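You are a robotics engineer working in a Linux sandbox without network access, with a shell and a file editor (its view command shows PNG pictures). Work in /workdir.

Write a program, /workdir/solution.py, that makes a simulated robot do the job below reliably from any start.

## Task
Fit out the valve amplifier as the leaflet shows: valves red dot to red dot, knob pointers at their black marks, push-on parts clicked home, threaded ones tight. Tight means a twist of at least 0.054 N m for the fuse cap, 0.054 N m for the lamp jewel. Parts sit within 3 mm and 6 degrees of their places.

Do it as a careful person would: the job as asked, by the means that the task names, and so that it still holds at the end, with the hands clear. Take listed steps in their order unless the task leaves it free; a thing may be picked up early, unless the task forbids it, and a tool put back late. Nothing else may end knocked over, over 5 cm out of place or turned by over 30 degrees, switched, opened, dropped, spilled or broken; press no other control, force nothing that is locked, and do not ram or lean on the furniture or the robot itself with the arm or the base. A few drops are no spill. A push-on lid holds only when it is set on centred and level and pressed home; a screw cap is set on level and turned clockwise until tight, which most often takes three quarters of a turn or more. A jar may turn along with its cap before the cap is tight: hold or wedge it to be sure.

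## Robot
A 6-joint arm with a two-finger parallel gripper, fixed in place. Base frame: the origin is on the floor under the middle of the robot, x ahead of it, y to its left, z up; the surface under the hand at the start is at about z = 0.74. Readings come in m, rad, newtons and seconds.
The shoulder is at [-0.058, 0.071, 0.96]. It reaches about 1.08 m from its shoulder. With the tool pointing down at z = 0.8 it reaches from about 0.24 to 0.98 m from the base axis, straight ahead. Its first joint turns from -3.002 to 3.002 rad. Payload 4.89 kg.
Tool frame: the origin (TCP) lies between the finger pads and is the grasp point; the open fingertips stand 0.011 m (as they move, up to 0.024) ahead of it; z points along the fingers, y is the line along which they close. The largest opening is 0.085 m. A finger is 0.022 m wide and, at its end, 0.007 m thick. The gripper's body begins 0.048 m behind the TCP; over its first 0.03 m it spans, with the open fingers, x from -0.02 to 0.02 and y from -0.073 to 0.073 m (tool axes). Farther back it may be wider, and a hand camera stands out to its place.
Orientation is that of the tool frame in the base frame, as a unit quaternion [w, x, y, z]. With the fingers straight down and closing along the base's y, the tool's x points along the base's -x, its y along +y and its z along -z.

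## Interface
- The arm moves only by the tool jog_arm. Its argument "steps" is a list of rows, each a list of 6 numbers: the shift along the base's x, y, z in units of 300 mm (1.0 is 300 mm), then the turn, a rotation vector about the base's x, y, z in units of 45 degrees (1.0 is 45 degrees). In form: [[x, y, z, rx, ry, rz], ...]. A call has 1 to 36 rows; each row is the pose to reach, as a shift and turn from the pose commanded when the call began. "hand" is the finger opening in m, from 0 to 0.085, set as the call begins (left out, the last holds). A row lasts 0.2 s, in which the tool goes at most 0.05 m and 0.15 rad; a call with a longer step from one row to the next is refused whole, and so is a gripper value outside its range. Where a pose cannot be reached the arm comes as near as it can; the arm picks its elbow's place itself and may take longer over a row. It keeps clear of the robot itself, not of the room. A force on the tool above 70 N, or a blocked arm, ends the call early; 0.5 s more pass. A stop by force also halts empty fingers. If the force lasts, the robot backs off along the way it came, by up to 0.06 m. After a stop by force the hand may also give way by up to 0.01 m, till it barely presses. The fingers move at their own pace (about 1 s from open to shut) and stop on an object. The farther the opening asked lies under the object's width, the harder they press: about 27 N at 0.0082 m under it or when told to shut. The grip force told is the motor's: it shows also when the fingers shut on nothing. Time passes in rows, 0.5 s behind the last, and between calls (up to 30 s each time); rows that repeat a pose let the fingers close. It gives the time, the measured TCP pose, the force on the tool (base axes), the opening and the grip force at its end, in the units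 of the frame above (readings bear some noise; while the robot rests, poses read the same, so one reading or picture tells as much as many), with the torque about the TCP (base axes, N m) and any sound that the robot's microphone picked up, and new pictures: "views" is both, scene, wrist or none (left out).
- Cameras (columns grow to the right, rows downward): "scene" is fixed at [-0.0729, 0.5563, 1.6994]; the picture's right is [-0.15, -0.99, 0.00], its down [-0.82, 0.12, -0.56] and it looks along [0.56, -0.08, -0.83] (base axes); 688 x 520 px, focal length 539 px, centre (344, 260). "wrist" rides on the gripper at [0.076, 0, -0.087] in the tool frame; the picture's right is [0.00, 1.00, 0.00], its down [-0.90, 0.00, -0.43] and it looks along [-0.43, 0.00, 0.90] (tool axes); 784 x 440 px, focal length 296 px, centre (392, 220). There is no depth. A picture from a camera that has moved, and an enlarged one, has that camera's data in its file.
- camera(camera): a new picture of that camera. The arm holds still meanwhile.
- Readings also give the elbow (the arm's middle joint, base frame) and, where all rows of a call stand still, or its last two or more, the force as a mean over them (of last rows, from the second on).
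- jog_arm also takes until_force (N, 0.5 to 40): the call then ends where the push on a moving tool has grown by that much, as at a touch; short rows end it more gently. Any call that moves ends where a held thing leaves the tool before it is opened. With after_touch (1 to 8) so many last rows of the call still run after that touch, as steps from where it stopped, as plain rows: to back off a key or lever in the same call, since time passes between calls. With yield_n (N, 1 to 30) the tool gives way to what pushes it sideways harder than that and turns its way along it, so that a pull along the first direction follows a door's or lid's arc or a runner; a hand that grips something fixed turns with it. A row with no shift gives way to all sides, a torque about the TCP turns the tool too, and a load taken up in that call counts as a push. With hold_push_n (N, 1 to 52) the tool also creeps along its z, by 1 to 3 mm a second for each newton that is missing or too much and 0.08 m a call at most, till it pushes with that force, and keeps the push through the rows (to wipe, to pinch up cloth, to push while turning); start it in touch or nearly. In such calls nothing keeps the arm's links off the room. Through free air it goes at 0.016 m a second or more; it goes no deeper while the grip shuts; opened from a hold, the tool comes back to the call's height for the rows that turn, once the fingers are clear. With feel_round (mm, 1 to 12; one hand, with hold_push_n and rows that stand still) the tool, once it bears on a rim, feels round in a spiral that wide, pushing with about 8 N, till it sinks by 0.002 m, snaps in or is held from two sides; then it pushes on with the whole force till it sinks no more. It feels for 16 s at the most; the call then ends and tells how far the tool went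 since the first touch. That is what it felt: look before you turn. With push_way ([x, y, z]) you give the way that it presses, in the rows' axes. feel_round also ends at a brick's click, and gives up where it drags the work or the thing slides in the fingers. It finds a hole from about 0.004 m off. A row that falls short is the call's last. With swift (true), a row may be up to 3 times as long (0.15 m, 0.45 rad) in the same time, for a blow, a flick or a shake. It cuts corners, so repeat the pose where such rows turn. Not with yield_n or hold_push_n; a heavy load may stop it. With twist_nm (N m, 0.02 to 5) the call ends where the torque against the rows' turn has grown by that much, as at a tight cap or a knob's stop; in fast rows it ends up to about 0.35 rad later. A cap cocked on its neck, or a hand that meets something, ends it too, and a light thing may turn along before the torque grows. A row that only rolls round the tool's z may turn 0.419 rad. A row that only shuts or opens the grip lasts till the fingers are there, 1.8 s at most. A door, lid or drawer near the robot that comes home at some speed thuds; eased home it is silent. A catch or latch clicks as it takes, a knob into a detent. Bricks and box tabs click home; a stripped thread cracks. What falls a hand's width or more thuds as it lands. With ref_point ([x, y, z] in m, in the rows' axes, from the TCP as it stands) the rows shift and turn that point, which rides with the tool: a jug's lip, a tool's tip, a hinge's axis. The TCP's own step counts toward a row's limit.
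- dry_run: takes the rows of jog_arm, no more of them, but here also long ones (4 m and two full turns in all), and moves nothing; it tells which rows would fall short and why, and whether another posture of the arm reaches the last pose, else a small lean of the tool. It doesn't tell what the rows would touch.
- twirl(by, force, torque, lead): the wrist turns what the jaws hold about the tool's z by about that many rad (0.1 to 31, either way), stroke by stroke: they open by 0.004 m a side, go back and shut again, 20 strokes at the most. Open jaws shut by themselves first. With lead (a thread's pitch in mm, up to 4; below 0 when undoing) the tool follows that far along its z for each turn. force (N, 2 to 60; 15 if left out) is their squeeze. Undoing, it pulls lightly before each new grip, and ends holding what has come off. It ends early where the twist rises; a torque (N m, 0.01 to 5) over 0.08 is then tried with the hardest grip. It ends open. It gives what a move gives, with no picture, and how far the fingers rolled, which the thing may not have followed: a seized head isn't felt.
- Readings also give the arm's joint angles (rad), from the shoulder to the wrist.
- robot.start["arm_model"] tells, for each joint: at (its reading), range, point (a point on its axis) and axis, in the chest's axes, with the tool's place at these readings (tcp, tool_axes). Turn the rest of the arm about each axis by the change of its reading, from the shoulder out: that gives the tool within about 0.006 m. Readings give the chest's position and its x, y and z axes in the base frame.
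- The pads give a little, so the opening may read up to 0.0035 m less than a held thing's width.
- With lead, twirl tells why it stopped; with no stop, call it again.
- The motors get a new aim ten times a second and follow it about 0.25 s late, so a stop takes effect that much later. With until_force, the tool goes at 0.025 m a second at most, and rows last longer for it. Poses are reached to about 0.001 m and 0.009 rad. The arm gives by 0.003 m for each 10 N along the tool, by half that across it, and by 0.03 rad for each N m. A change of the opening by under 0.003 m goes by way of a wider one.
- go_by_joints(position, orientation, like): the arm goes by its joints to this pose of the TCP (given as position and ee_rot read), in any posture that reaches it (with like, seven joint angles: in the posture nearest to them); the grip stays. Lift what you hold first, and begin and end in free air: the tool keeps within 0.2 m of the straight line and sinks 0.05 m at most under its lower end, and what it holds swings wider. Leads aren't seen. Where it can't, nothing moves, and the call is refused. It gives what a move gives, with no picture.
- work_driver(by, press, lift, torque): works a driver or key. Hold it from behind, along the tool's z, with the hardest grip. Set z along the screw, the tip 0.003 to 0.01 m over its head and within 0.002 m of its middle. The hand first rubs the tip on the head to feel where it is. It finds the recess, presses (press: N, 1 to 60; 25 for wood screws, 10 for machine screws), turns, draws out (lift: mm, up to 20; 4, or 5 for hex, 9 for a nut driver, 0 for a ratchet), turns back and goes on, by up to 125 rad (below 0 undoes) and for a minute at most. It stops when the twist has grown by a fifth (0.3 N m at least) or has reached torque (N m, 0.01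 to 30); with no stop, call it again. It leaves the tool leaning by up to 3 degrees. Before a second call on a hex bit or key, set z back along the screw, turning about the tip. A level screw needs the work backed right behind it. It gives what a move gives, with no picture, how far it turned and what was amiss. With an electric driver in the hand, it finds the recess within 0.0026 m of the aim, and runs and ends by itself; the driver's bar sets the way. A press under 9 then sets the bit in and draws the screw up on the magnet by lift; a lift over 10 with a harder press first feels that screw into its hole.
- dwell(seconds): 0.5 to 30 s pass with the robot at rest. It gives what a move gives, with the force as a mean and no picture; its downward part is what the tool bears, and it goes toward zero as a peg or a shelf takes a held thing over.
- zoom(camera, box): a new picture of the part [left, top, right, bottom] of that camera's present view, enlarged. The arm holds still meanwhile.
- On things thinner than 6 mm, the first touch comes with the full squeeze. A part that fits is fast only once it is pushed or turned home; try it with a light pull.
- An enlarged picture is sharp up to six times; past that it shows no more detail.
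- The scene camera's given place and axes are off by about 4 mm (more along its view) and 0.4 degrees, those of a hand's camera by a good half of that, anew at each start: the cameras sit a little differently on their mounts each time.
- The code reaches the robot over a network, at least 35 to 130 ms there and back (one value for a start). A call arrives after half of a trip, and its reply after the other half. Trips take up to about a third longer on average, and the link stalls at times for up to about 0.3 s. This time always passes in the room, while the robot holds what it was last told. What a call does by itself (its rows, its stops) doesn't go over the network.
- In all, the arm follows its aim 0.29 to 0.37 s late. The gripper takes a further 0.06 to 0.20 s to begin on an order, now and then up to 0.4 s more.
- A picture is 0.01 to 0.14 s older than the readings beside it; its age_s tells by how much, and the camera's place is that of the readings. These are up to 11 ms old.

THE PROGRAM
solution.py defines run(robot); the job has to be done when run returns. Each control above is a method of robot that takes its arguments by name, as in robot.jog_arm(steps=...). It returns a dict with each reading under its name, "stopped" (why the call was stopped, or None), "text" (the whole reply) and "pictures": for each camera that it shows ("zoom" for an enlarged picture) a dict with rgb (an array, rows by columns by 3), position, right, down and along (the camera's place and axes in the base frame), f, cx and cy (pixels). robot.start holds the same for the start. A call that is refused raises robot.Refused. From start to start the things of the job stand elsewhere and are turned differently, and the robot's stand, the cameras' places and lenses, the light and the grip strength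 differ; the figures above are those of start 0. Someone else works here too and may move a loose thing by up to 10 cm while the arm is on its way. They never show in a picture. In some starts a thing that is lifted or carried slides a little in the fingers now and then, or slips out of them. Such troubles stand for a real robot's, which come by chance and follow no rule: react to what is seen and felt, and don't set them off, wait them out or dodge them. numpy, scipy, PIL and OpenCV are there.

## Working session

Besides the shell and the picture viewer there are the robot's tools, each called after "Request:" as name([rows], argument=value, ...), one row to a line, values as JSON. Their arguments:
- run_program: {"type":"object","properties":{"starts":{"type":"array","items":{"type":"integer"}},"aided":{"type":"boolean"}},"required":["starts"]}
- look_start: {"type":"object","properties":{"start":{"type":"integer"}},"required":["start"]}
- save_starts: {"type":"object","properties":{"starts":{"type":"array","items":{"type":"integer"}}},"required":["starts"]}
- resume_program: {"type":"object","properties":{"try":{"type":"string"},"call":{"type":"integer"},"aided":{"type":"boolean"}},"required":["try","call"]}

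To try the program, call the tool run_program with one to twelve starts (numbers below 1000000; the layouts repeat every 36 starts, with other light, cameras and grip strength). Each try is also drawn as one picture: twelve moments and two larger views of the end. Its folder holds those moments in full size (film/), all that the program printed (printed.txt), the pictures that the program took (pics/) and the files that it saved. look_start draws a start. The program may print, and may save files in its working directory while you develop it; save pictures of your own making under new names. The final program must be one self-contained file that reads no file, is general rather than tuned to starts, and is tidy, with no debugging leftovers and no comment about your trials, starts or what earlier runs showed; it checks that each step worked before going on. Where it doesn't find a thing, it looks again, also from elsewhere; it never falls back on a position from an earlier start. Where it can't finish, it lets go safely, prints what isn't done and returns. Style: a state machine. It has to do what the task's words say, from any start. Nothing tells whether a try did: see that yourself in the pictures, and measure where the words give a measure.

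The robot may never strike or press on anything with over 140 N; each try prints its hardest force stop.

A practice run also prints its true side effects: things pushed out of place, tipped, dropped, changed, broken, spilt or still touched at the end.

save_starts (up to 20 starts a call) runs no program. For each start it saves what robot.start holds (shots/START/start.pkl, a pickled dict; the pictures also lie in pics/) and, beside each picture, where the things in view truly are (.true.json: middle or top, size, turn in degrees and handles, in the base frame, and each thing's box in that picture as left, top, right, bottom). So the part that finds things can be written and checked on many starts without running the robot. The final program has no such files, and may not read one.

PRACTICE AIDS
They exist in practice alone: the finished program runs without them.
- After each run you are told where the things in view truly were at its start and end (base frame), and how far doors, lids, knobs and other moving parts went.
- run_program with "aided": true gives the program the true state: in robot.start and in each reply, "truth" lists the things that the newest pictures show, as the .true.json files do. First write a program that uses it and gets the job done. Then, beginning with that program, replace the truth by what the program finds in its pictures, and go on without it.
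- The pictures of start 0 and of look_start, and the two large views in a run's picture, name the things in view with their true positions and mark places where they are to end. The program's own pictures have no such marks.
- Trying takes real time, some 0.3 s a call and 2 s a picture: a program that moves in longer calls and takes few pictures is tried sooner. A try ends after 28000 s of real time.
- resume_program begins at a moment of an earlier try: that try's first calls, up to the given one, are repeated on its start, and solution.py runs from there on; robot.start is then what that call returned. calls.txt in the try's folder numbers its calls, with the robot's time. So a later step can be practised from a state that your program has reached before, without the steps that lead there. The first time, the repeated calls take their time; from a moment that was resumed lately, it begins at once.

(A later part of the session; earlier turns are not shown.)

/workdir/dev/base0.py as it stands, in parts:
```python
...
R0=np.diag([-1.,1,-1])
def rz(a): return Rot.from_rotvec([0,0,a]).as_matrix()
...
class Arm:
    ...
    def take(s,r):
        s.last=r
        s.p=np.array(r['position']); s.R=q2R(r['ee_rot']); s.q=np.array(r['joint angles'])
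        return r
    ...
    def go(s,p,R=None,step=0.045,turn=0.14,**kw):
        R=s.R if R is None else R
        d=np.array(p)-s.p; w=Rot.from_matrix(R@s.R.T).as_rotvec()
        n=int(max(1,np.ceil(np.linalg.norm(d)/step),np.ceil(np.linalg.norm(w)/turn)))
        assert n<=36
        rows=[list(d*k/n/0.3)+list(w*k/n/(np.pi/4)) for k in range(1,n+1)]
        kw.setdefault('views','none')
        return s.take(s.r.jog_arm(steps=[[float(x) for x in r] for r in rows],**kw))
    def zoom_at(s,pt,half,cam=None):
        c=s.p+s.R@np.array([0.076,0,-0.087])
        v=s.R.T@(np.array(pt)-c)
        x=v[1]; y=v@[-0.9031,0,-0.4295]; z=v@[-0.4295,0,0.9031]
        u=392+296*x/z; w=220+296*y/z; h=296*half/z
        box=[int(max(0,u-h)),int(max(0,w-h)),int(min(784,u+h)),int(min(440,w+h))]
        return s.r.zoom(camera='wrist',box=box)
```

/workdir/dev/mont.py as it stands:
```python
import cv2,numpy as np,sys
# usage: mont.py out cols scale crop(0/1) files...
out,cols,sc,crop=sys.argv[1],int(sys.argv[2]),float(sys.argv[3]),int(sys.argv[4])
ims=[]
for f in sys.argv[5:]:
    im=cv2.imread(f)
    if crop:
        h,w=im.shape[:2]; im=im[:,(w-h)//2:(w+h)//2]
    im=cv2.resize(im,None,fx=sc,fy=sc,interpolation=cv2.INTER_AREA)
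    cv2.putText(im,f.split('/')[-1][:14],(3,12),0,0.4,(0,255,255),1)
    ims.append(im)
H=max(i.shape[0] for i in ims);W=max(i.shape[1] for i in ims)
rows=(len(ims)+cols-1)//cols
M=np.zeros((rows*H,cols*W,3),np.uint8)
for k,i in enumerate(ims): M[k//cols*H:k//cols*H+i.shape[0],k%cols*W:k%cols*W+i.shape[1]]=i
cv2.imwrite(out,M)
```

View /workdir/view/a.png

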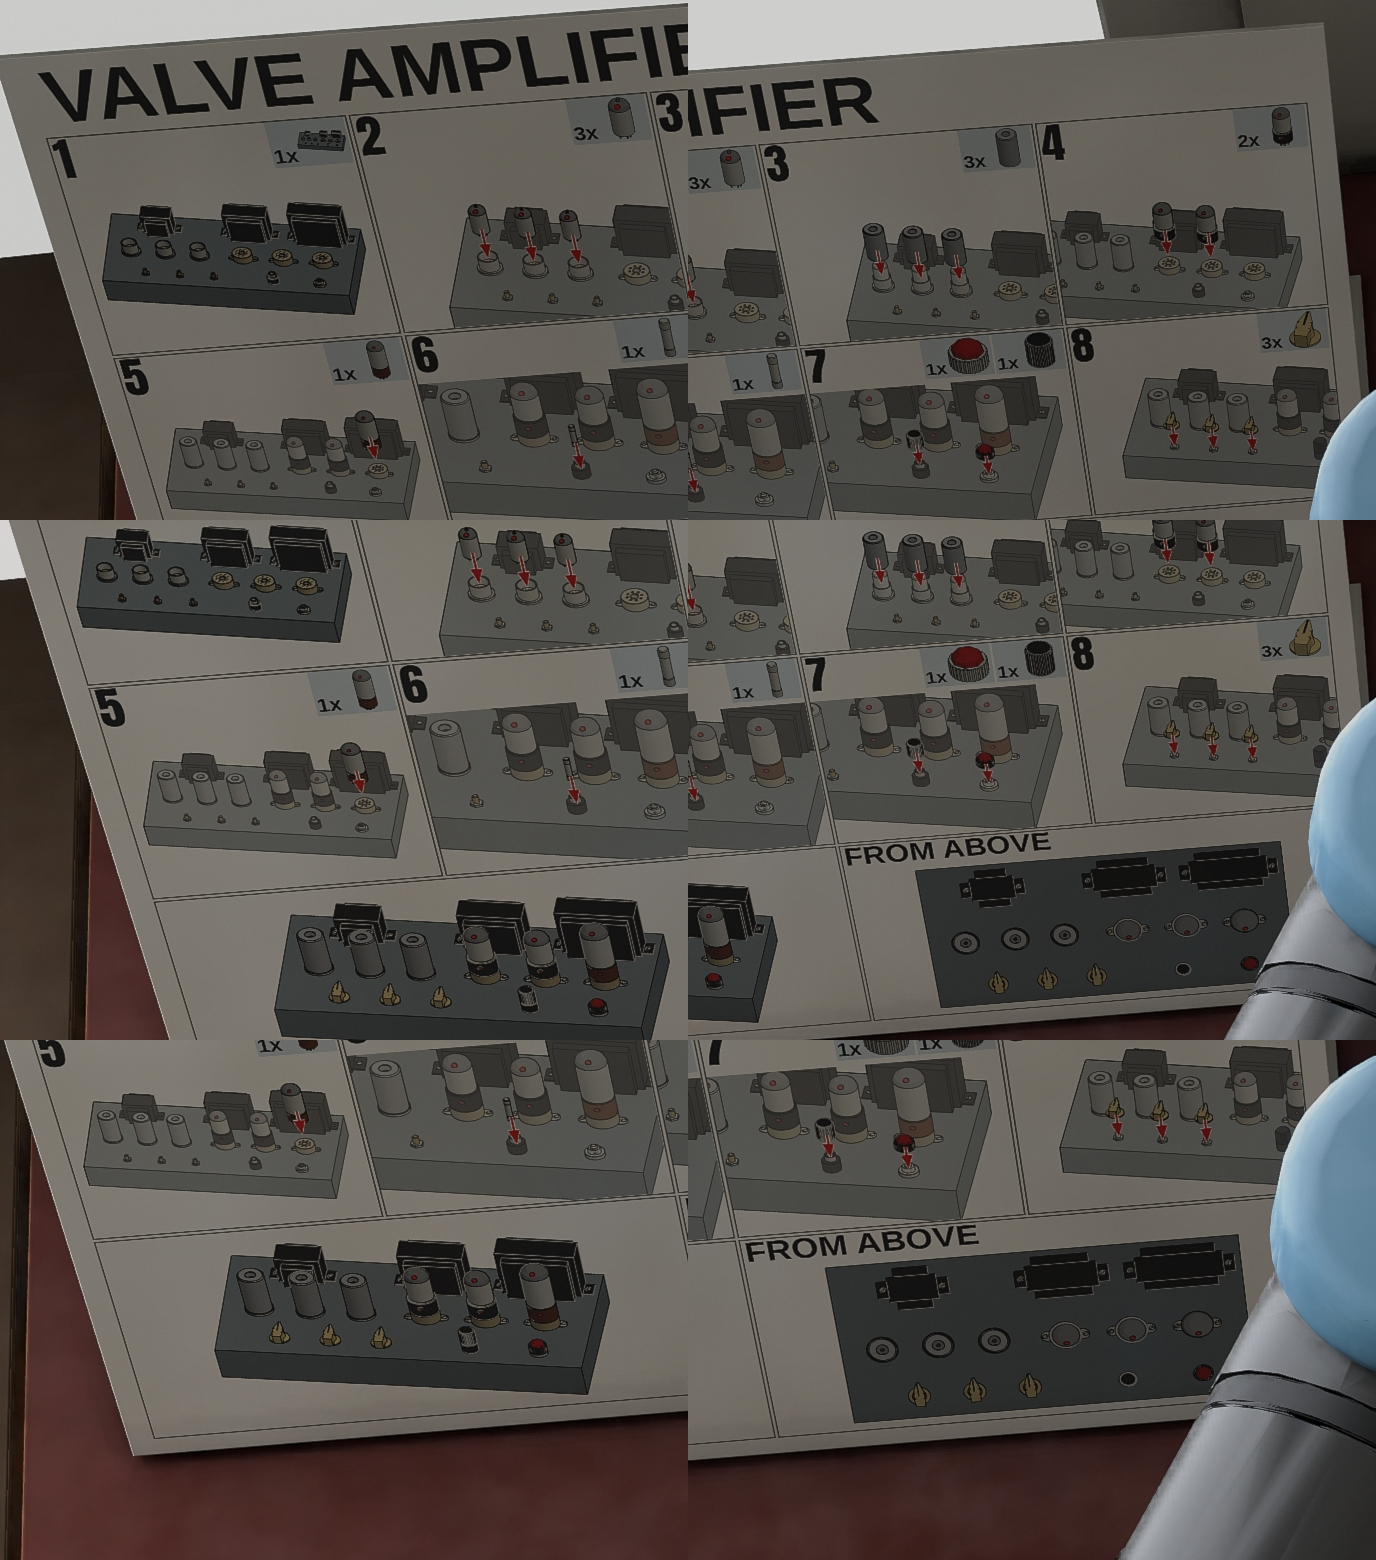

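View /workdir/view/b.png

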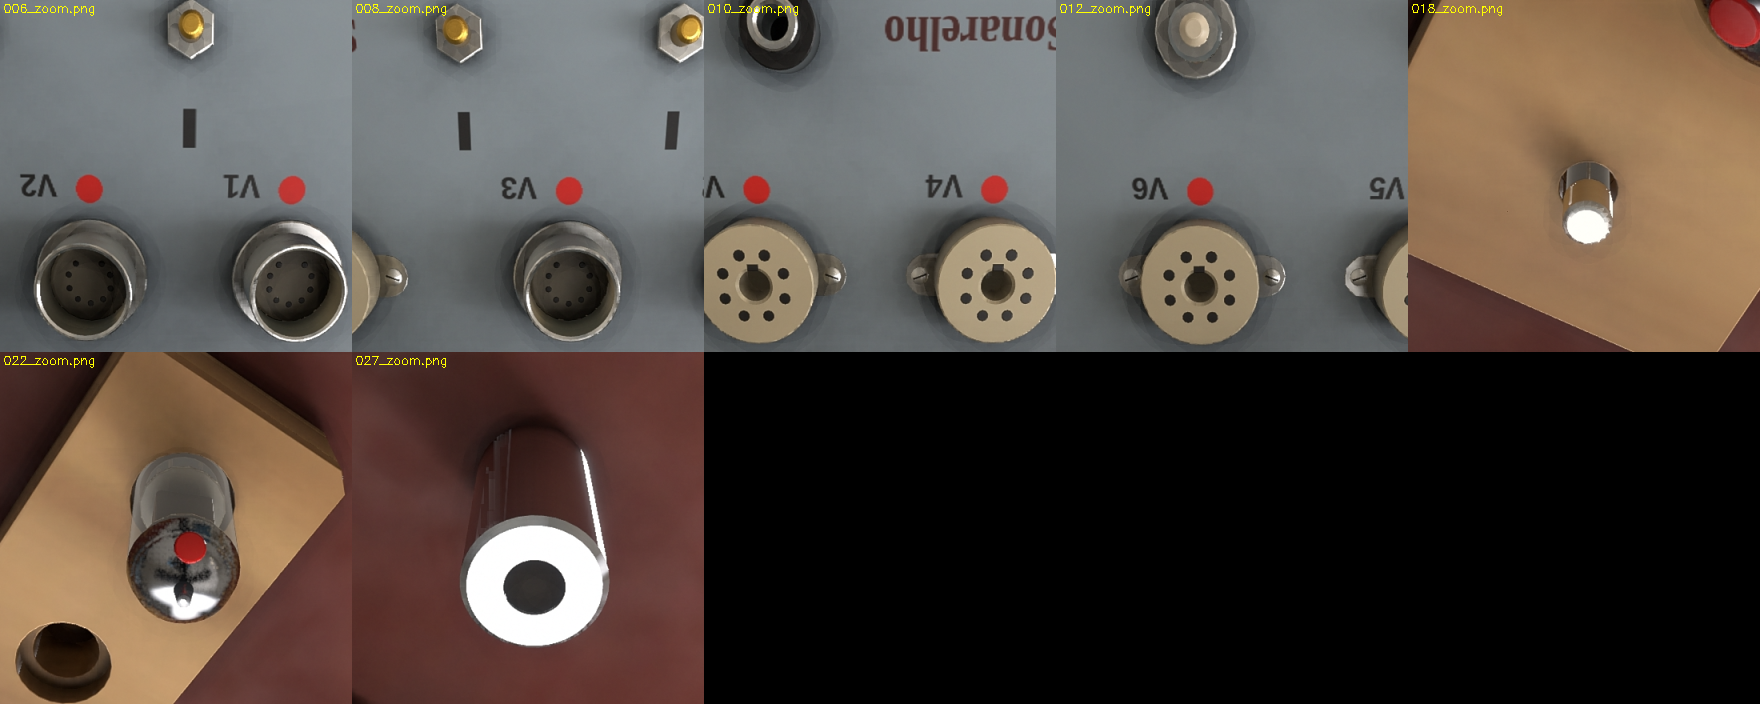

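```bash
cd /workdir; P=runs/006_start10/pics; ls $P/*.png | xargs -n1 basename | tr '\n' ' '; python3 dev/mont.py view/b.png 4 1 1 $(ls $P/*_zoom.png | tail -12) && python3 dev/mont.py view/a.png 1 1 0 $(ls $P/*_wrist.png | tail -1)
```

```text
000_scene.png 000_wrist.png 003_wrist.png 006_zoom.png 008_zoom.png 010_zoom.png 012_zoom.png 018_zoom.png 022_zoom.png 027_zoom.png 032_zoom.png 037_zoom.png 041_zoom.png 046_zoom.png 051_zoom.png 056_zoom.png 061_zoom.png 065_zoom.png 070_zoom.png 075_zoom.png 080_zoom.png 085_zoom.png 
```

View /workdir/view/b.png

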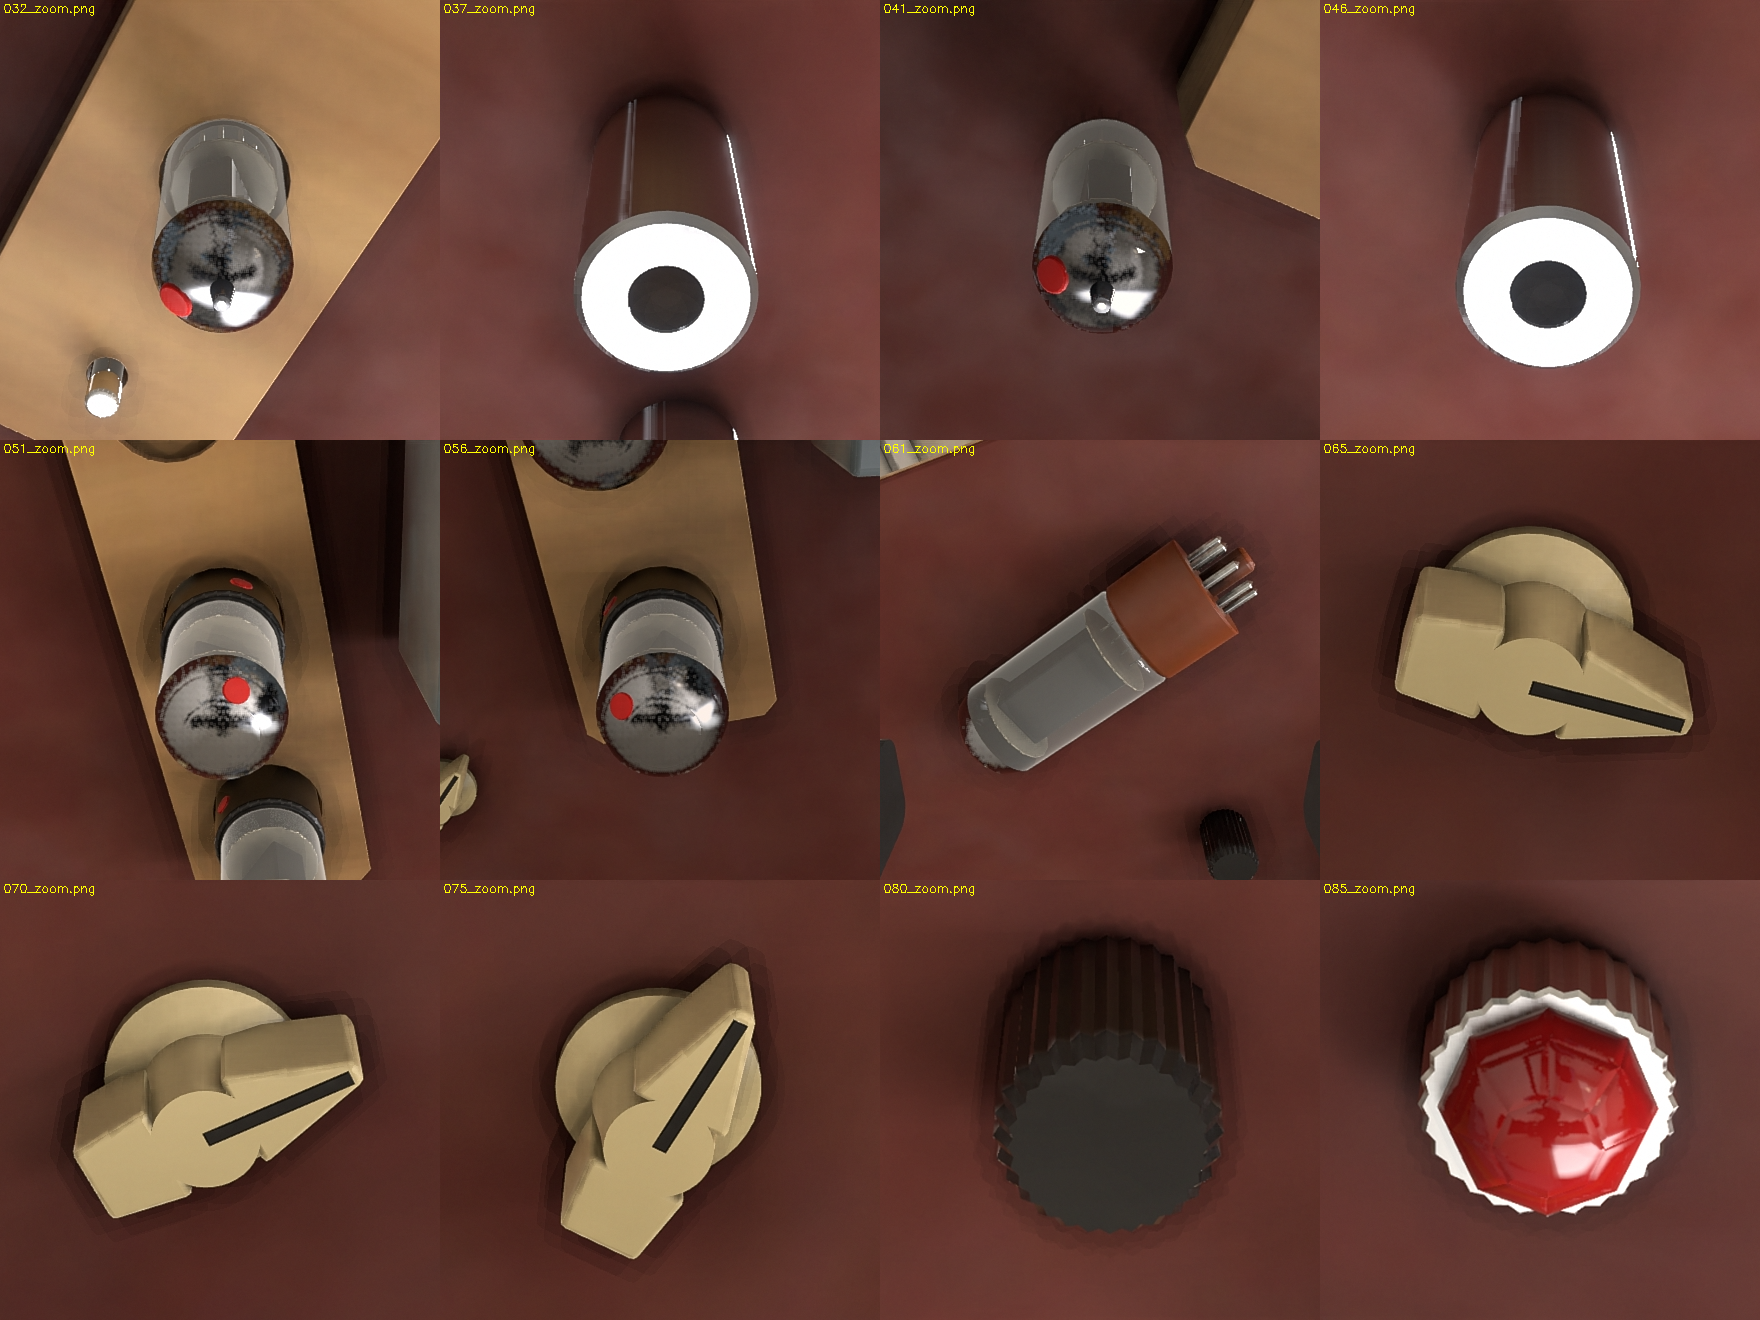

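View /workdir/view/a.png

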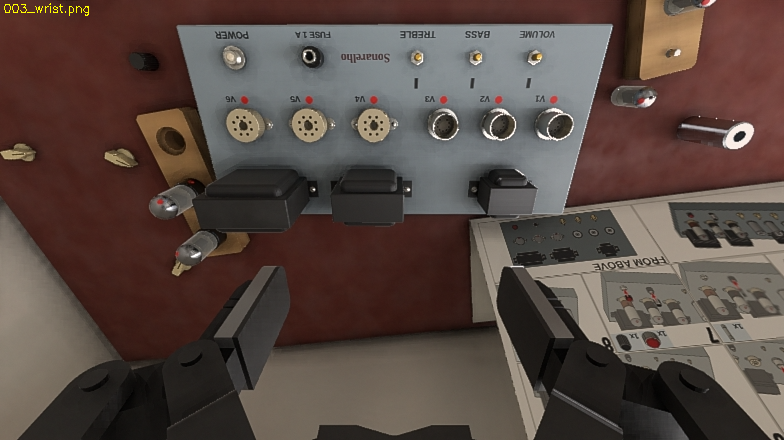

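```bash
cd /workdir; cat dev/base0.py > solution.py; cat >> solution.py <<'E'
def run(robot):
    a=Arm(robot)
    things=robot.start['truth']
    ch=[t for t in things if t['name']=='amplifier chassis'][0]
    c=np.array(ch['centre']); yaw=np.radians(ch['yaw'])
    ex=rz(yaw)[:,0]; ey=rz(yaw)[:,1]
    out=[]
    top=np.array([c[0],c[1],0.79])
    az=np.arctan2(c[1],c[0])
    a.go([a.p[0],a.p[1],1.1],hand=0.085)
    a.go([c[0],c[1],1.1],rz(az)@R0)
    def view(pt,dist,yw,tilt,half,test=False):
        R=rz(yw)@R0@Rot.from_rotvec([0,tilt,0]).as_matrix()
        look=R@np.array([-0.2,0,0.98])
        p=np.array(pt)-look*dist-R@np.array([0.076,0,-0.087])
        r=a.go(p,R)
        if test: print('err',np.round(a.p-p,4),np.round(Rot.from_matrix(a.R@R.T).as_rotvec(),4))
        for k in range(3 if test else 1):
            a.take(robot.dwell(seconds=0.5))
            if test: print('   ',np.round(a.p-p,4),np.round(Rot.from_matrix(a.R@R.T).as_rotvec(),4),a.last['force'],a.last['ft_torque'])
        z=a.zoom_at(pt,half)
        out.append(dict(pic=z['pictures']['zoom'],p=a.p,R=a.R,q=a.q))
    for k,dy in enumerate((0,-0.8,-1.6,0.8,1.6)):
        for x in (-0.09,0.09):
            view(top+ex*x-ey*0.03,0.27,az+dy,0.0,0.075,k<2)
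    for x in (-0.13,0,0.13):
        view(top+ex*x-ey*0.03,0.27,az,-0.5,0.06)
    for x in (-0.11,0.11):
        view(top+ex*x+ey*0.02,0.3,az+1.2,-0.5,0.09)
    print(a.last['text'])
    pickle.dump(dict(views=out,ch=ch),open('cal.pkl','wb'))
E
```

```text
(no output)
```

Request:
run_program(starts=[10,12,27,28], aided=true)

```text
start 10: the program ran to its end; ended at 61 s after 55 calls; force stops 0; side effects: none; picture: runs/007_start10/film.png
truly, at the start (base frame, m): amplifier chassis middle [0.541, -0.374, 0.805], turned -143.0 degrees; glass fuse middle [0.725, -0.143, 0.76], turned -129.0 degrees; small valve middle [0.611, -0.053, 0.779], turned -104.0 degrees; valve shield middle [0.834, -0.16, 0.769], turned 38.0 degrees; small valve middle [0.69, -0.115, 0.779], turned 14.0 degrees; valve shield middle [0.732, -0.011, 0.769], turned -128.0 degrees; small valve middle [0.73, -0.191, 0.766], turned -26.0 degrees; valve shield middle [0.806, -0.009, 0.769], turned -131.0 degrees; output valve middle [0.387, -0.587, 0.788], turned -164.0 degrees; output valve middle [0.432, -0.63, 0.788], turned -89.0 degrees; rectifier valve middle [0.206, -0.434, 0.756], turned -27.0 degrees; pointer knob middle [0.292, -0.614, 0.748], turned -81.0 degrees; pointer knob middle [0.187, -0.684, 0.748], turned -49.0 degrees; pointer knob middle [0.409, -0.726, 0.748], turned 0.0 degrees; fuse cap middle [0.282, -0.486, 0.751], turned 44.0 degrees; lamp jewel middle [0.423, -0.265, 0.749], turned 147.0 degrees
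truly, at the end (base frame, m): amplifier chassis middle [0.541, -0.374, 0.805], turned -143.0 degrees; small valve middle [0.611, -0.053, 0.779], turned -104.0 degrees; valve shield middle [0.834, -0.16, 0.769], turned 38.0 degrees; small valve middle [0.69, -0.115, 0.779], turned 14.0 degrees; valve shield middle [0.732, -0.011, 0.769], turned -128.0 degrees; small valve middle [0.73, -0.191, 0.766], turned -26.0 degrees; valve shield middle [0.806, -0.009, 0.769], turned -131.0 degrees; output valve middle [0.387, -0.587, 0.788], turned -164.0 degrees; output valve middle [0.432, -0.63, 0.788], turned -89.0 degrees; rectifier valve middle [0.206, -0.434, 0.756], turned -27.0 degrees; pointer knob middle [0.292, -0.614, 0.748], turned -81.0 degrees; pointer knob middle [0.187, -0.684, 0.748], turned -49.0 degrees; pointer knob middle [0.409, -0.726, 0.748], turned 0.0 degrees; fuse cap middle [0.282, -0.486, 0.751], turned 44.0 degrees; lamp jewel middle [0.423, -0.265, 0.749], turned 147.0 degrees; valve holder middle [0.387, -0.587, 0.753], turned -134.0 degrees
err [ 0.0011 -0.001   0.0002] [-0.0044 -0.0007  0.0038]
    [ 0.001  -0.0012  0.0002] [-0.005  -0.0026  0.0038] [-0.6, -0.3, 0.3] [-0.01, -0.03, -0.04]
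    [ 0.001  -0.0012  0.0002] [-0.005  -0.0026  0.0038] [0.0, 0.7, -0.6] [0.02, -0.01, 0.01]
    [ 0.001  -0.0012  0.0002] [-0.005  -0.0026  0.0038] [-0.1, 0.3, 1.0] [0.03, -0.01, 0.01]
err [-0.0006  0.0013 -0.0015] [-0.0012 -0.0038 -0.0045]
    [-0.0002  0.0017 -0.0014] [-0.0019  0.0006 -0.0045] [0.1, -0.3, 0.5] [-0.01, 0.02, -0.01]
    [-0.0002  0.0017 -0.0014] [-0.0019  0.0006 -0.0045] [0.1, 0.1, 0.0] [0.03, 0.0, -0.02]
    [-0.0002  0.0017 -0.0014] [-0.0019  0.0006 -0.0045] [0.6, -0.4, -0.1] [-0.01, 0.01, -0.03]
err [0.0007 0.0001 0.0007] [-0.0015  0.0013 -0.0018]
    [ 0.0005 -0.0001  0.0006] [-0.0013 -0.0015 -0.0018] [0.2, -0.2, 0.5] [0.03, 0.01, 0.0]
    [ 0.0005 -0.0001  0.0006] [-0.0013 -0.0015 -0.0018] [0.5, 0.3, -0.6] [0.0, 0.01, 0.01]
    [ 0.0005 -0.0002  0.0006] [-0.0013 -0.0015 -0.0018] [-0.8, 0.4, -0.1] [-0.01, 0.0, 0.01]
err [-0.0004 -0.0005  0.0004] [ 0.0005 -0.0056 -0.0018]
    [-0.0002 -0.0003  0.    ] [-0.0013 -0.0015 -0.0018] [-0.4, 0.3, -0.1] [0.02, 0.03, -0.01]
    [-0.0002 -0.0003  0.    ] [-0.0013 -0.0015 -0.0018] [0.7, -0.4, 0.1] [0.0, 0.01, 0.01]
    [-0.0002 -0.0003  0.    ] [-0.0013 -0.0015 -0.0018] [1.0, 0.3, 0.0] [0.0, 0.0, 0.01]
time: 60.6
position: [0.3935, -0.5044, 0.9791]
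ee_rot: [0.235, -0.284, 0.927, 0.074]
force: [0.1, 0.2, -0.3]
mean force: [0.28, -0.35, -0.17]
ft_torque: [-0.02, 0.0, -0.02]
grip_width: 0.0853
gripper_force: 0.0
joint angles: [-1.395, 0.342, 0.0, 1.614, 1.731, 1.121, -2.04]
elbow: [0.0927, -0.1382, 1.3573]
chest position: [0.0, -0.0, 0.96]
chest axes: [[1.0, 0.0, 0.0], [0.0, 1.0, 0.0], [0.0, 0.0, 1.0]]

start 12: the program ran to its end; ended at 64 s after 55 calls; force stops 0; side effects: none; picture: runs/007_start12/film.png
truly, at the start (base frame, m): amplifier chassis middle [0.501, 0.437, 0.805], turned -40.0 degrees; small valve middle [0.237, 0.658, 0.766], turned 66.0 degrees; valve shield middle [0.197, 0.54, 0.769], turned -147.0 degrees; small valve middle [0.286, 0.648, 0.779], turned -87.0 degrees; valve shield middle [0.125, 0.558, 0.769], turned 21.0 degrees; small valve middle [0.371, 0.67, 0.766], turned -166.0 degrees; valve shield middle [0.232, 0.767, 0.769], turned 74.0 degrees; output valve middle [0.682, 0.259, 0.788], turned -75.0 degrees; output valve middle [0.785, 0.414, 0.782], turned 172.0 degrees; rectifier valve middle [0.638, 0.215, 0.797], turned -30.0 degrees; pointer knob middle [0.704, 0.061, 0.748], turned 160.0 degrees; pointer knob middle [0.773, 0.2, 0.748], turned 141.0 degrees; pointer knob middle [0.857, 0.477, 0.748], turned -167.0 degrees; fuse cap middle [0.31, 0.434, 0.751], turned 127.0 degrees; lamp jewel middle [0.853, 0.232, 0.749], turned -49.0 degrees
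truly, at the end (base frame, m): amplifier chassis middle [0.501, 0.437, 0.805], turned -40.0 degrees; small valve middle [0.237, 0.658, 0.766], turned 66.0 degrees; valve shield middle [0.197, 0.54, 0.769], turned -147.0 degrees; small valve middle [0.286, 0.648, 0.779], turned -87.0 degrees; valve shield middle [0.125, 0.558, 0.769], turned 21.0 degrees; small valve middle [0.371, 0.67, 0.766], turned -166.0 degrees; valve shield middle [0.232, 0.767, 0.769], turned 74.0 degrees; output valve middle [0.682, 0.259, 0.788], turned -75.0 degrees; output valve middle [0.785, 0.414, 0.782], turned 172.0 degrees; rectifier valve middle [0.638, 0.215, 0.797], turned -30.0 degrees; pointer knob middle [0.704, 0.061, 0.748], turned 160.0 degrees; pointer knob middle [0.773, 0.2, 0.748], turned 141.0 degrees; pointer knob middle [0.857, 0.477, 0.748], turned -167.0 degrees; fuse cap middle [0.31, 0.434, 0.751], turned 127.0 degrees; lamp jewel middle [0.853, 0.232, 0.749], turned -49.0 degrees; valve holder middle [0.682, 0.259, 0.753], turned -45.0 degrees
err [ 0.0001  0.0026 -0.0017] [-0.0019 -0.0007 -0.0023]
    [ 0.0003  0.0025 -0.0015] [ 0.0007 -0.0019 -0.0023] [0.4, 0.1, -0.2] [0.0, -0.02, -0.01]
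    [ 0.0003  0.0025 -0.0015] [ 0.      0.     -0.0023] [0.8, 0.4, 0.1] [-0.01, -0.01, 0.0]
    [ 0.0003  0.0025 -0.0015] [ 0.0007 -0.0019 -0.0023] [-0.3, 1.0, -0.6] [-0.01, 0.01, -0.01]
err [ 0.0005  0.0008 -0.0012] [-0.0002  0.0063  0.0003]
    [ 0.0004  0.0008 -0.0012] [-0.0021  0.0056  0.0003] [-0.4, 0.5, 0.0] [0.01, 0.0, 0.02]
    [ 0.0005  0.0008 -0.0012] [-0.0021  0.0056  0.0003] [0.5, -0.7, 0.2] [0.01, 0.01, 0.02]
    [ 0.0005  0.0008 -0.0012] [-0.0021  0.0056  0.0003] [0.4, -0.2, 0.5] [-0.01, 0.0, -0.01]
err [-0.0008 -0.002   0.0026] [ 0.0018 -0.0041  0.0007]
    [-0.0005 -0.0022  0.0026] [ 0.0039 -0.0022  0.0047] [0.8, -0.6, 0.4] [0.0, 0.02, 0.01]
    [-0.0005 -0.0022  0.0027] [ 0.0039 -0.0022  0.0047] [-0.1, 0.3, -1.0] [-0.02, 0.02, -0.01]
    [-0.0005 -0.0022  0.0026] [ 0.0039 -0.0022  0.0047] [0.6, -0.7, 0.1] [0.01, 0.0, 0.02]
err [-0.0023  0.0009 -0.0008] [-0.0038  0.0042 -0.0053]
    [-0.0024  0.0011 -0.0008] [-0.006   0.0002 -0.0053] [0.3, 0.6, 0.2] [0.01, -0.01, 0.0]
    [-0.0024  0.0011 -0.0008] [-0.0039  0.0022 -0.0053] [0.2, -1.4, 0.4] [-0.03, 0.01, -0.02]
    [-0.0024  0.0011 -0.0008] [-0.0039  0.0022 -0.0053] [-0.1, 0.2, -0.3] [0.01, 0.01, 0.01]
time: 64.2
position: [0.6279, 0.301, 0.9803]
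ee_rot: [-0.144, 0.793, -0.556, -0.201]
force: [0.3, 0.2, -1.6]
mean force: [0.21, -0.14, 0.17]
ft_torque: [0.01, 0.0, 0.0]
grip_width: 0.0852
gripper_force: 0.2
joint angles: [0.094, 0.386, 0.0, 1.573, 1.827, 1.089, -1.857]
elbow: [0.2172, 0.0208, 1.353]
chest position: [-0.0001, 0.0001, 0.96]
chest axes: [[1.0, 0.0, 0.0], [0.0, 1.0, 0.0], [0.0, 0.0, 1.0]]

start 27: the program ran to its end; ended at 62 s after 55 calls; force stops 0; side effects: none; picture: runs/007_start27/film.png
truly, at the start (base frame, m): amplifier chassis middle [0.709, -0.085, 0.805], turned -95.0 degrees; small valve middle [0.581, 0.19, 0.766], turned 46.0 degrees; valve shield middle [0.916, -0.078, 0.769], turned -120.0 degrees; small valve middle [0.75, 0.184, 0.766], turned 64.0 degrees; valve shield middle [0.86, 0.331, 0.769], turned 170.0 degrees; small valve middle [0.816, 0.237, 0.779], turned -20.0 degrees; valve shield middle [0.61, 0.256, 0.769], turned 41.0 degrees; output valve middle [0.765, -0.349, 0.788], turned -120.0 degrees; output valve middle [0.954, -0.187, 0.782], turned 35.0 degrees; rectifier valve middle [0.703, -0.349, 0.797], turned -75.0 degrees; pointer knob middle [0.611, -0.41, 0.748], turned 82.0 degrees; pointer knob middle [0.779, -0.413, 0.748], turned -56.0 degrees; pointer knob middle [0.705, -0.429, 0.748], turned -113.0 degrees; fuse cap middle [0.962, -0.307, 0.751], turned 51.0 degrees; lamp jewel middle [0.89, -0.457, 0.749], turned 154.0 degrees; valve holder middle [0.787, 0.232, 0.753], turned -80.0 degrees
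truly, at the end (base frame, m): amplifier chassis middle [0.709, -0.085, 0.805], turned -95.0 degrees; small valve middle [0.581, 0.19, 0.766], turned 46.0 degrees; valve shield middle [0.916, -0.078, 0.769], turned -120.0 degrees; small valve middle [0.75, 0.184, 0.766], turned 64.0 degrees; valve shield middle [0.86, 0.331, 0.769], turned 170.0 degrees; small valve middle [0.816, 0.237, 0.779], turned -20.0 degrees; valve shield middle [0.61, 0.256, 0.769], turned 41.0 degrees; output valve middle [0.765, -0.349, 0.788], turned -120.0 degrees; output valve middle [0.954, -0.187, 0.782], turned 35.0 degrees; rectifier valve middle [0.703, -0.349, 0.797], turned -75.0 degrees; pointer knob middle [0.611, -0.41, 0.748], turned 82.0 degrees; pointer knob middle [0.779, -0.413, 0.748], turned -56.0 degrees; pointer knob middle [0.705, -0.429, 0.748], turned -113.0 degrees; fuse cap middle [0.962, -0.307, 0.751], turned 51.0 degrees; lamp jewel middle [0.89, -0.457, 0.749], turned 154.0 degrees; valve holder middle [0.765, -0.349, 0.753], turned -90.0 degrees
err [-0.0013  0.003   0.0011] [-0.004   0.0002  0.0032]
    [-0.0013  0.0026  0.0011] [-0.0021 -0.0019  0.0032] [-0.3, -0.2, 0.1] [-0.04, -0.04, 0.01]
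    [-0.0013  0.0026  0.001 ] [-0.0021 -0.0019  0.0032] [0.0, -0.4, -0.1] [-0.02, -0.02, 0.01]
    [-0.0013  0.0026  0.001 ] [-0.0021 -0.0019  0.0032] [-0.1, -0.3, -0.3] [0.02, 0.01, -0.02]
err [ 0.0015 -0.0009 -0.002 ] [ 0.      0.     -0.0068]
    [ 0.0015 -0.0008 -0.002 ] [-0.0021 -0.0019 -0.0068] [-0.2, 0.2, -0.4] [0.0, 0.01, 0.01]
    [ 0.0015 -0.0008 -0.002 ] [-0.0021 -0.0019 -0.0068] [0.0, -0.3, 0.5] [-0.01, -0.04, -0.01]
    [ 0.0015 -0.0008 -0.002 ] [-0.0021 -0.0019 -0.0068] [-0.5, -1.0, -0.3] [0.02, -0.01, 0.02]
err [ 0.0002  0.0007 -0.002 ] [ 0.0036  0.0027 -0.0026]
    [ 0.0001  0.0005 -0.0019] [0.0054 0.0018 0.001 ] [-0.2, 0.1, -0.6] [0.02, 0.01, -0.01]
    [ 0.0001  0.0005 -0.002 ] [0.0054 0.0018 0.001 ] [-0.5, -0.5, -1.8] [0.01, 0.01, -0.01]
    [ 0.0001  0.0005 -0.002 ] [0.0054 0.0018 0.001 ] [-0.1, 0.4, -0.8] [0.03, 0.0, 0.02]
err [-0.0004  0.0023 -0.0001] [0.0071 0.0009 0.0019]
    [-0.0002  0.003  -0.0002] [ 0.     -0.0045  0.0019] [-0.1, 0.0, 0.6] [-0.04, 0.03, -0.01]
    [-0.0002  0.0029 -0.0002] [ 0.     -0.0045  0.0019] [-0.3, 0.0, 0.7] [0.03, -0.03, 0.02]
    [-0.0002  0.0029 -0.0002] [ 0.     -0.0045  0.0019] [0.0, 0.7, 0.6] [-0.03, -0.03, -0.01]
time: 61.5
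position: [0.6802, -0.2738, 0.9752]
ee_rot: [0.211, -0.5, 0.83, 0.128]
force: [-0.6, -0.2, 0.2]
mean force: [-0.25, -0.04, -0.16]
ft_torque: [0.02, 0.02, 0.02]
grip_width: 0.0848
gripper_force: 0.1
joint angles: [-0.785, 0.487, 0.0, 1.428, 1.754, 1.096, -1.908]
elbow: [0.2085, -0.1333, 1.3357]
chest position: [-0.0001, -0.0, 0.9602]
chest axes: [[1.0, 0.0, 0.0], [0.0, 1.0, 0.0], [0.0, 0.0, 1.0]]

start 28: the program ran to its end; ended at 59 s after 55 calls; force stops 0; side effects: none; picture: runs/007_start28/film.png
truly, at the start (base frame, m): amplifier chassis middle [0.481, -0.335, 0.805], turned -140.0 degrees; small valve middle [0.628, -0.093, 0.779], turned -116.0 degrees; valve shield middle [0.514, -0.089, 0.769], turned -66.0 degrees; small valve middle [0.793, -0.159, 0.766], turned 30.0 degrees; valve shield middle [0.772, -0.096, 0.769], turned 12.0 degrees; small valve middle [0.762, -0.213, 0.766], turned 102.0 degrees; valve shield middle [0.675, -0.04, 0.769], turned 42.0 degrees; output valve middle [0.323, -0.559, 0.788], turned -163.0 degrees; output valve middle [0.552, -0.675, 0.782], turned 74.0 degrees; rectifier valve middle [0.277, -0.517, 0.797], turned -118.0 degrees; pointer knob middle [0.114, -0.54, 0.748], turned 169.0 degrees; pointer knob middle [0.193, -0.571, 0.748], turned -140.0 degrees; valve holder middle [0.672, -0.148, 0.753], turned -141.0 degrees
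truly, at the end (base frame, m): amplifier chassis middle [0.481, -0.335, 0.805], turned -140.0 degrees; small valve middle [0.628, -0.093, 0.779], turned -116.0 degrees; valve shield middle [0.514, -0.089, 0.769], turned -66.0 degrees; small valve middle [0.793, -0.159, 0.766], turned 30.0 degrees; valve shield middle [0.772, -0.096, 0.769], turned 12.0 degrees; small valve middle [0.762, -0.213, 0.766], turned 102.0 degrees; valve shield middle [0.675, -0.04, 0.769], turned 42.0 degrees; output valve middle [0.323, -0.559, 0.788], turned -163.0 degrees; output valve middle [0.552, -0.675, 0.782], turned 74.0 degrees; rectifier valve middle [0.277, -0.517, 0.797], turned -118.0 degrees; pointer knob middle [0.114, -0.54, 0.748], turned 169.0 degrees; pointer knob middle [0.193, -0.571, 0.748], turned -140.0 degrees; lamp jewel middle [0.459, -0.577, 0.749], turned 143.0 degrees; valve holder middle [0.323, -0.559, 0.753], turned -133.0 degrees
err [ 0.0001 -0.0006  0.0019] [ 0.0018  0.0057 -0.001 ]
    [-0.0001 -0.0008  0.0021] [ 0.0031  0.0032 -0.001 ] [0.3, -0.3, -0.2] [-0.02, 0.0, 0.06]
    [-0.0001 -0.0008  0.002 ] [ 0.0031  0.0032 -0.001 ] [-0.1, 0.2, -0.6] [0.0, 0.02, -0.01]
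    [-0.0001 -0.0008  0.002 ] [ 0.0031  0.0032 -0.001 ] [0.3, 1.2, 0.4] [-0.01, -0.02, 0.03]
err [-0.0008  0.0007 -0.0018] [-0.0019  0.0006  0.0009]
    [-0.0006  0.0009 -0.0019] [-0.0026  0.005   0.0009] [0.6, 1.2, 1.0] [-0.01, 0.02, -0.03]
    [-0.0005  0.0009 -0.0019] [-0.0026  0.005   0.0009] [0.1, -0.4, -0.3] [0.0, 0.01, 0.0]
    [-0.0005  0.0009 -0.0019] [-0.0026  0.005   0.0009] [-0.1, 0.3, 0.0] [-0.01, -0.01, 0.03]
err [-0.001  -0.      0.0015] [-0.0043  0.0011 -0.0024]
    [-0.001  -0.0003  0.0014] [-0.0028 -0.0002 -0.0011] [0.1, 1.1, 1.1] [-0.03, 0.02, -0.01]
    [-0.001  -0.0003  0.0014] [-0.0028 -0.0002 -0.0011] [0.1, -0.2, 0.0] [-0.01, 0.0, -0.02]
    [-0.001  -0.0003  0.0014] [-0.0028 -0.0002 -0.0011] [-0.1, 0.2, -0.9] [0.03, 0.02, -0.02]
err [ 0.0025 -0.0013 -0.0014] [-0.0011 -0.0043  0.0004]
    [ 0.0026 -0.0012 -0.0014] [-0.0028 -0.0002  0.0004] [1.0, -0.1, -0.2] [-0.02, 0.03, 0.01]
    [ 0.0026 -0.0012 -0.0015] [-0.0028 -0.0002  0.0004] [-0.7, -0.9, -0.5] [0.0, 0.0, 0.02]
    [ 0.0026 -0.0012 -0.0015] [-0.0028 -0.0002  0.0004] [-0.3, 1.4, -0.3] [0.0, 0.02, 0.01]
time: 59.2
position: [0.3377, -0.4687, 0.9812]
ee_rot: [0.235, -0.284, 0.927, 0.07]
force: [-0.1, -0.3, -0.4]
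mean force: [0.18, 0.34, 0.0]
ft_torque: [-0.02, 0.02, -0.03]
grip_width: 0.0853
gripper_force: 0.1
joint angles: [-1.482, 0.213, 0.0, 1.768, 1.73, 1.14, -2.131]
elbow: [0.0737, -0.088, 1.3755]
chest position: [0.0001, 0.0, 0.96]
chest axes: [[1.0, 0.0, 0.0], [0.0, 1.0, 0.0], [0.0, 0.0, 1.0]]
```

```bash
cd /workdir; ls runs runs/*start12; cat runs/*_start12/printed.txt
```

```text
runs:
002_start1
005_start4
006_start10
007_start10
007_start12
007_start27
007_start28

runs/007_start12:
cal.pkl
calls.txt
film
film.png
pics
printed.txt
solution.py
err [ 0.0001  0.0026 -0.0017] [-0.0019 -0.0007 -0.0023]
    [ 0.0003  0.0025 -0.0015] [ 0.0007 -0.0019 -0.0023] [0.4, 0.1, -0.2] [0.0, -0.02, -0.01]
    [ 0.0003  0.0025 -0.0015] [ 0.      0.     -0.0023] [0.8, 0.4, 0.1] [-0.01, -0.01, 0.0]
    [ 0.0003  0.0025 -0.0015] [ 0.0007 -0.0019 -0.0023] [-0.3, 1.0, -0.6] [-0.01, 0.01, -0.01]
err [ 0.0005  0.0008 -0.0012] [-0.0002  0.0063  0.0003]
    [ 0.0004  0.0008 -0.0012] [-0.0021  0.0056  0.0003] [-0.4, 0.5, 0.0] [0.01, 0.0, 0.02]
    [ 0.0005  0.0008 -0.0012] [-0.0021  0.0056  0.0003] [0.5, -0.7, 0.2] [0.01, 0.01, 0.02]
    [ 0.0005  0.0008 -0.0012] [-0.0021  0.0056  0.0003] [0.4, -0.2, 0.5] [-0.01, 0.0, -0.01]
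err [-0.0008 -0.002   0.0026] [ 0.0018 -0.0041  0.0007]
    [-0.0005 -0.0022  0.0026] [ 0.0039 -0.0022  0.0047] [0.8, -0.6, 0.4] [0.0, 0.02, 0.01]
    [-0.0005 -0.0022  0.0027] [ 0.0039 -0.0022  0.0047] [-0.1, 0.3, -1.0] [-0.02, 0.02, -0.01]
    [-0.0005 -0.0022  0.0026] [ 0.0039 -0.0022  0.0047] [0.6, -0.7, 0.1] [0.01, 0.0, 0.02]
err [-0.0023  0.0009 -0.0008] [-0.0038  0.0042 -0.0053]
    [-0.0024  0.0011 -0.0008] [-0.006   0.0002 -0.0053] [0.3, 0.6, 0.2] [0.01, -0.01, 0.0]
    [-0.0024  0.0011 -0.0008] [-0.0039  0.0022 -0.0053] [0.2, -1.4, 0.4] [-0.03, 0.01, -0.02]
    [-0.0024  0.0011 -0.0008] [-0.0039  0.0022 -0.0053] [-0.1, 0.2, -0.3] [0.01, 0.01, 0.01]
time: 64.2
position: [0.6279, 0.301, 0.9803]
ee_rot: [-0.144, 0.793, -0.556, -0.201]
force: [0.3, 0.2, -1.6]
mean force: [0.21, -0.14, 0.17]
ft_torque: [0.01, 0.0, 0.0]
grip_width: 0.0852
gripper_force: 0.2
joint angles: [0.094, 0.386, 0.0, 1.573, 1.827, 1.089, -1.857]
elbow: [0.2172, 0.0208, 1.353]
chest position: [-0.0001, 0.0001, 0.96]
chest axes: [[1.0, 0.0, 0.0], [0.0, 1.0, 0.0], [0.0, 0.0, 1.0]]
```

```bash
cd /workdir; cat > dev/calib0.py <<'E'
import pickle,numpy as np,cv2,sys
from scipy.spatial.transform import Rotation as Rot
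from scipy.optimize import least_squares
def rz(a): return Rot.from_rotvec([0,0,a]).as_matrix()
def camR(p): 
    M=np.array([p['right'],p['down'],p['along']]).T
    u,s,vt=np.linalg.svd(M); return u@vt
def red_blobs(rgb):
    f=rgb.astype(np.float32)
    red=f[...,0]-np.maximum(f[...,1],f[...,2])
    m=(red>0.45*f[...,0])&(f[...,0]>90)
    n,lab,st,cen=cv2.connectedComponentsWithStats(m.astype(np.uint8))
    out=[]
    for i in range(1,n):
        x,y,w,h,a=st[i]
        if 60<a<3000 and a>0.65*w*h and x>4 and y>4 and x+w<rgb.shape[1]-4 and y+h<rgb.shape[0]-4:
            sub=f[y-4:y+h+4,x-4:x+w+4]; g=sub[...,1]+sub[...,2]
            border=np.median(np.r_[g[0],g[-1],g[:,0],g[:,-1]]); inn=np.median(g[lab[y-4:y+h+4,x-4:x+w+4]==i])
            wgt=np.clip((border-g)/(border-inn),0,1)*cv2.dilate((lab[y-4:y+h+4,x-4:x+w+4]==i).astype(np.uint8),np.ones((5,5)))
            wgt=np.clip((wgt-0.15)/0.7,0,1)
            yy,xx=np.mgrid[:g.shape[0],:g.shape[1]]
            out.append(((wgt*xx).sum()/wgt.sum()+x-4+.5,(wgt*yy).sum()/wgt.sum()+y-4+.5,a))
    return out
res={}
for s in (10,12,27,28):
    D=pickle.load(open(f'runs/007_start{s}/cal.pkl','rb'))
    c=np.array(D['ch']['centre']); yaw=np.radians(D['ch']['yaw'])
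    obs=[]
    he=[]
    for k,v in enumerate(D['views']):
        p=v['pic']; R=camR(p)
        he.append(np.r_[v['R'].T@(p['position']-v['p']),Rot.from_matrix(v['R'].T@R).as_rotvec()])
        for u,w,a in red_blobs(p['rgb']):
            d=R@[(u-p['cx'])/p['f'],(w-p['cy'])/p['f'],1]
            X=p['position']+d*(0.79-p['position'][2])/d[2]
            L=rz(-yaw)@(X-c)
            xs=np.array([-0.16,-0.105,-0.052,0.015,0.078,0.14])
            j=np.argmin(abs(xs-L[0]))
            if abs(L[1]+0.025)<0.012 and abs(xs[j]-L[0])<0.02: obs.append((k,j,u,w))
    he=np.array(he); print(s,'reported hand-eye',he.mean(0).round(4),he.std(0).round(4))
    def resid(x):
        dR=Rot.from_rotvec(x[3:6]).as_matrix(); r=[]
        for k,j,u,w in obs:
            p=D['views'][k]['pic']; R=camR(p)
            q=(R@dR).T@(x[7+3*j:10+3*j]-p['position']-R@x[:3])
            f=p['f']*(1+x[6])
            r+=[(q[0]/q[2]*f+p['cx']-u)*q[2]/f*1000,(q[1]/q[2]*f+p['cy']-w)*q[2]/f*1000]
        return np.array(r)
    x0=np.r_[np.zeros(7),np.concatenate([c+rz(yaw)@[xx,-0.025,-0.015] for xx in xs])]
    r=least_squares(resid,x0,x_scale=1e-3)
    print(len(obs),'rms mm',r.fun.std().round(3),'max',abs(r.fun).max().round(2),'corr',(r.x[:7]*1000).round(2))
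    P=r.x[7:].reshape(6,3)
    d=P[5]-P[0]; y2=np.arctan2(d[1],d[0]); print('yaw',np.degrees(y2),np.degrees(yaw))
    print(((P-[c[0],c[1],0])@rz(y2)*1000).round(1).T)
    res[s]=(r.x,y2,P)
pickle.dump(res,open('dev/calib0.pkl','wb'))
E
python3 dev/calib0.py
```

```text
10 reported hand-eye [ 0.0756  0.     -0.0863 -0.3492 -0.3483  1.5424] [0.0002 0.0004 0.0002 0.0013 0.0008 0.0009]
46 rms mm 0.095 max 0.25 corr [-0.52  0.29  1.8   0.38 -0.22 -1.74  1.74]
yaw -142.86538397402234 -143.0
[[-160.7 -105.8  -50.9   19.2   84.1  149.1]
 [ -30.4  -30.4  -30.4  -30.4  -30.4  -30.4]
 [ 797.3  797.3  797.3  797.3  797.3  797.2]]
12 reported hand-eye [ 7.5600e-02  1.0000e-04 -8.6300e-02 -3.4850e-01 -3.5060e-01  1.5442e+00] [0.0003 0.0004 0.0001 0.0014 0.0014 0.0012]
43 rms mm 0.113 max 0.39 corr [-1.91 -3.85 -1.01 -7.83  4.32 -1.1   2.38]
yaw -40.4672986624567 -40.0
[[-160.  -105.1  -50.1   19.8   84.9  150. ]
 [ -29.9  -30.   -30.   -29.8  -29.9  -29.9]
 [ 798.   797.9  797.8  797.7  797.5  797.4]]
27 reported hand-eye [ 7.5600e-02  1.0000e-04 -8.6400e-02 -3.4950e-01 -3.4860e-01  1.5419e+00] [0.0003 0.0003 0.0002 0.0008 0.0007 0.0007]
42 rms mm 0.106 max 0.24 corr [-0.08 -0.7   4.9  -2.66 -4.09 -2.09 -2.04]
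yaw -95.20273333498871 -95.0
[[-159.9 -104.9  -50.    19.9   84.9  149.9]
 [ -30.5  -30.5  -30.5  -30.4  -30.4  -30.5]
 [ 797.5  797.5  797.6  797.5  797.5  797.6]]
28 reported hand-eye [ 7.5700e-02 -3.0000e-04 -8.6200e-02 -3.4960e-01 -3.4930e-01  1.5431e+00] [0.0004 0.0004 0.0002 0.0013 0.0015 0.0006]
46 rms mm 0.109 max 0.3 corr [ 0.17 -1.37 -0.08  0.25  2.91 -4.21 -4.98]
yaw -139.50812711202354 -140.0
[[-160.2 -105.2  -50.3   19.7   84.7  149.8]
 [ -29.6  -29.6  -29.6  -29.5  -29.6  -29.6]
 [ 797.3  797.3  797.2  797.2  797.   797. ]]
```

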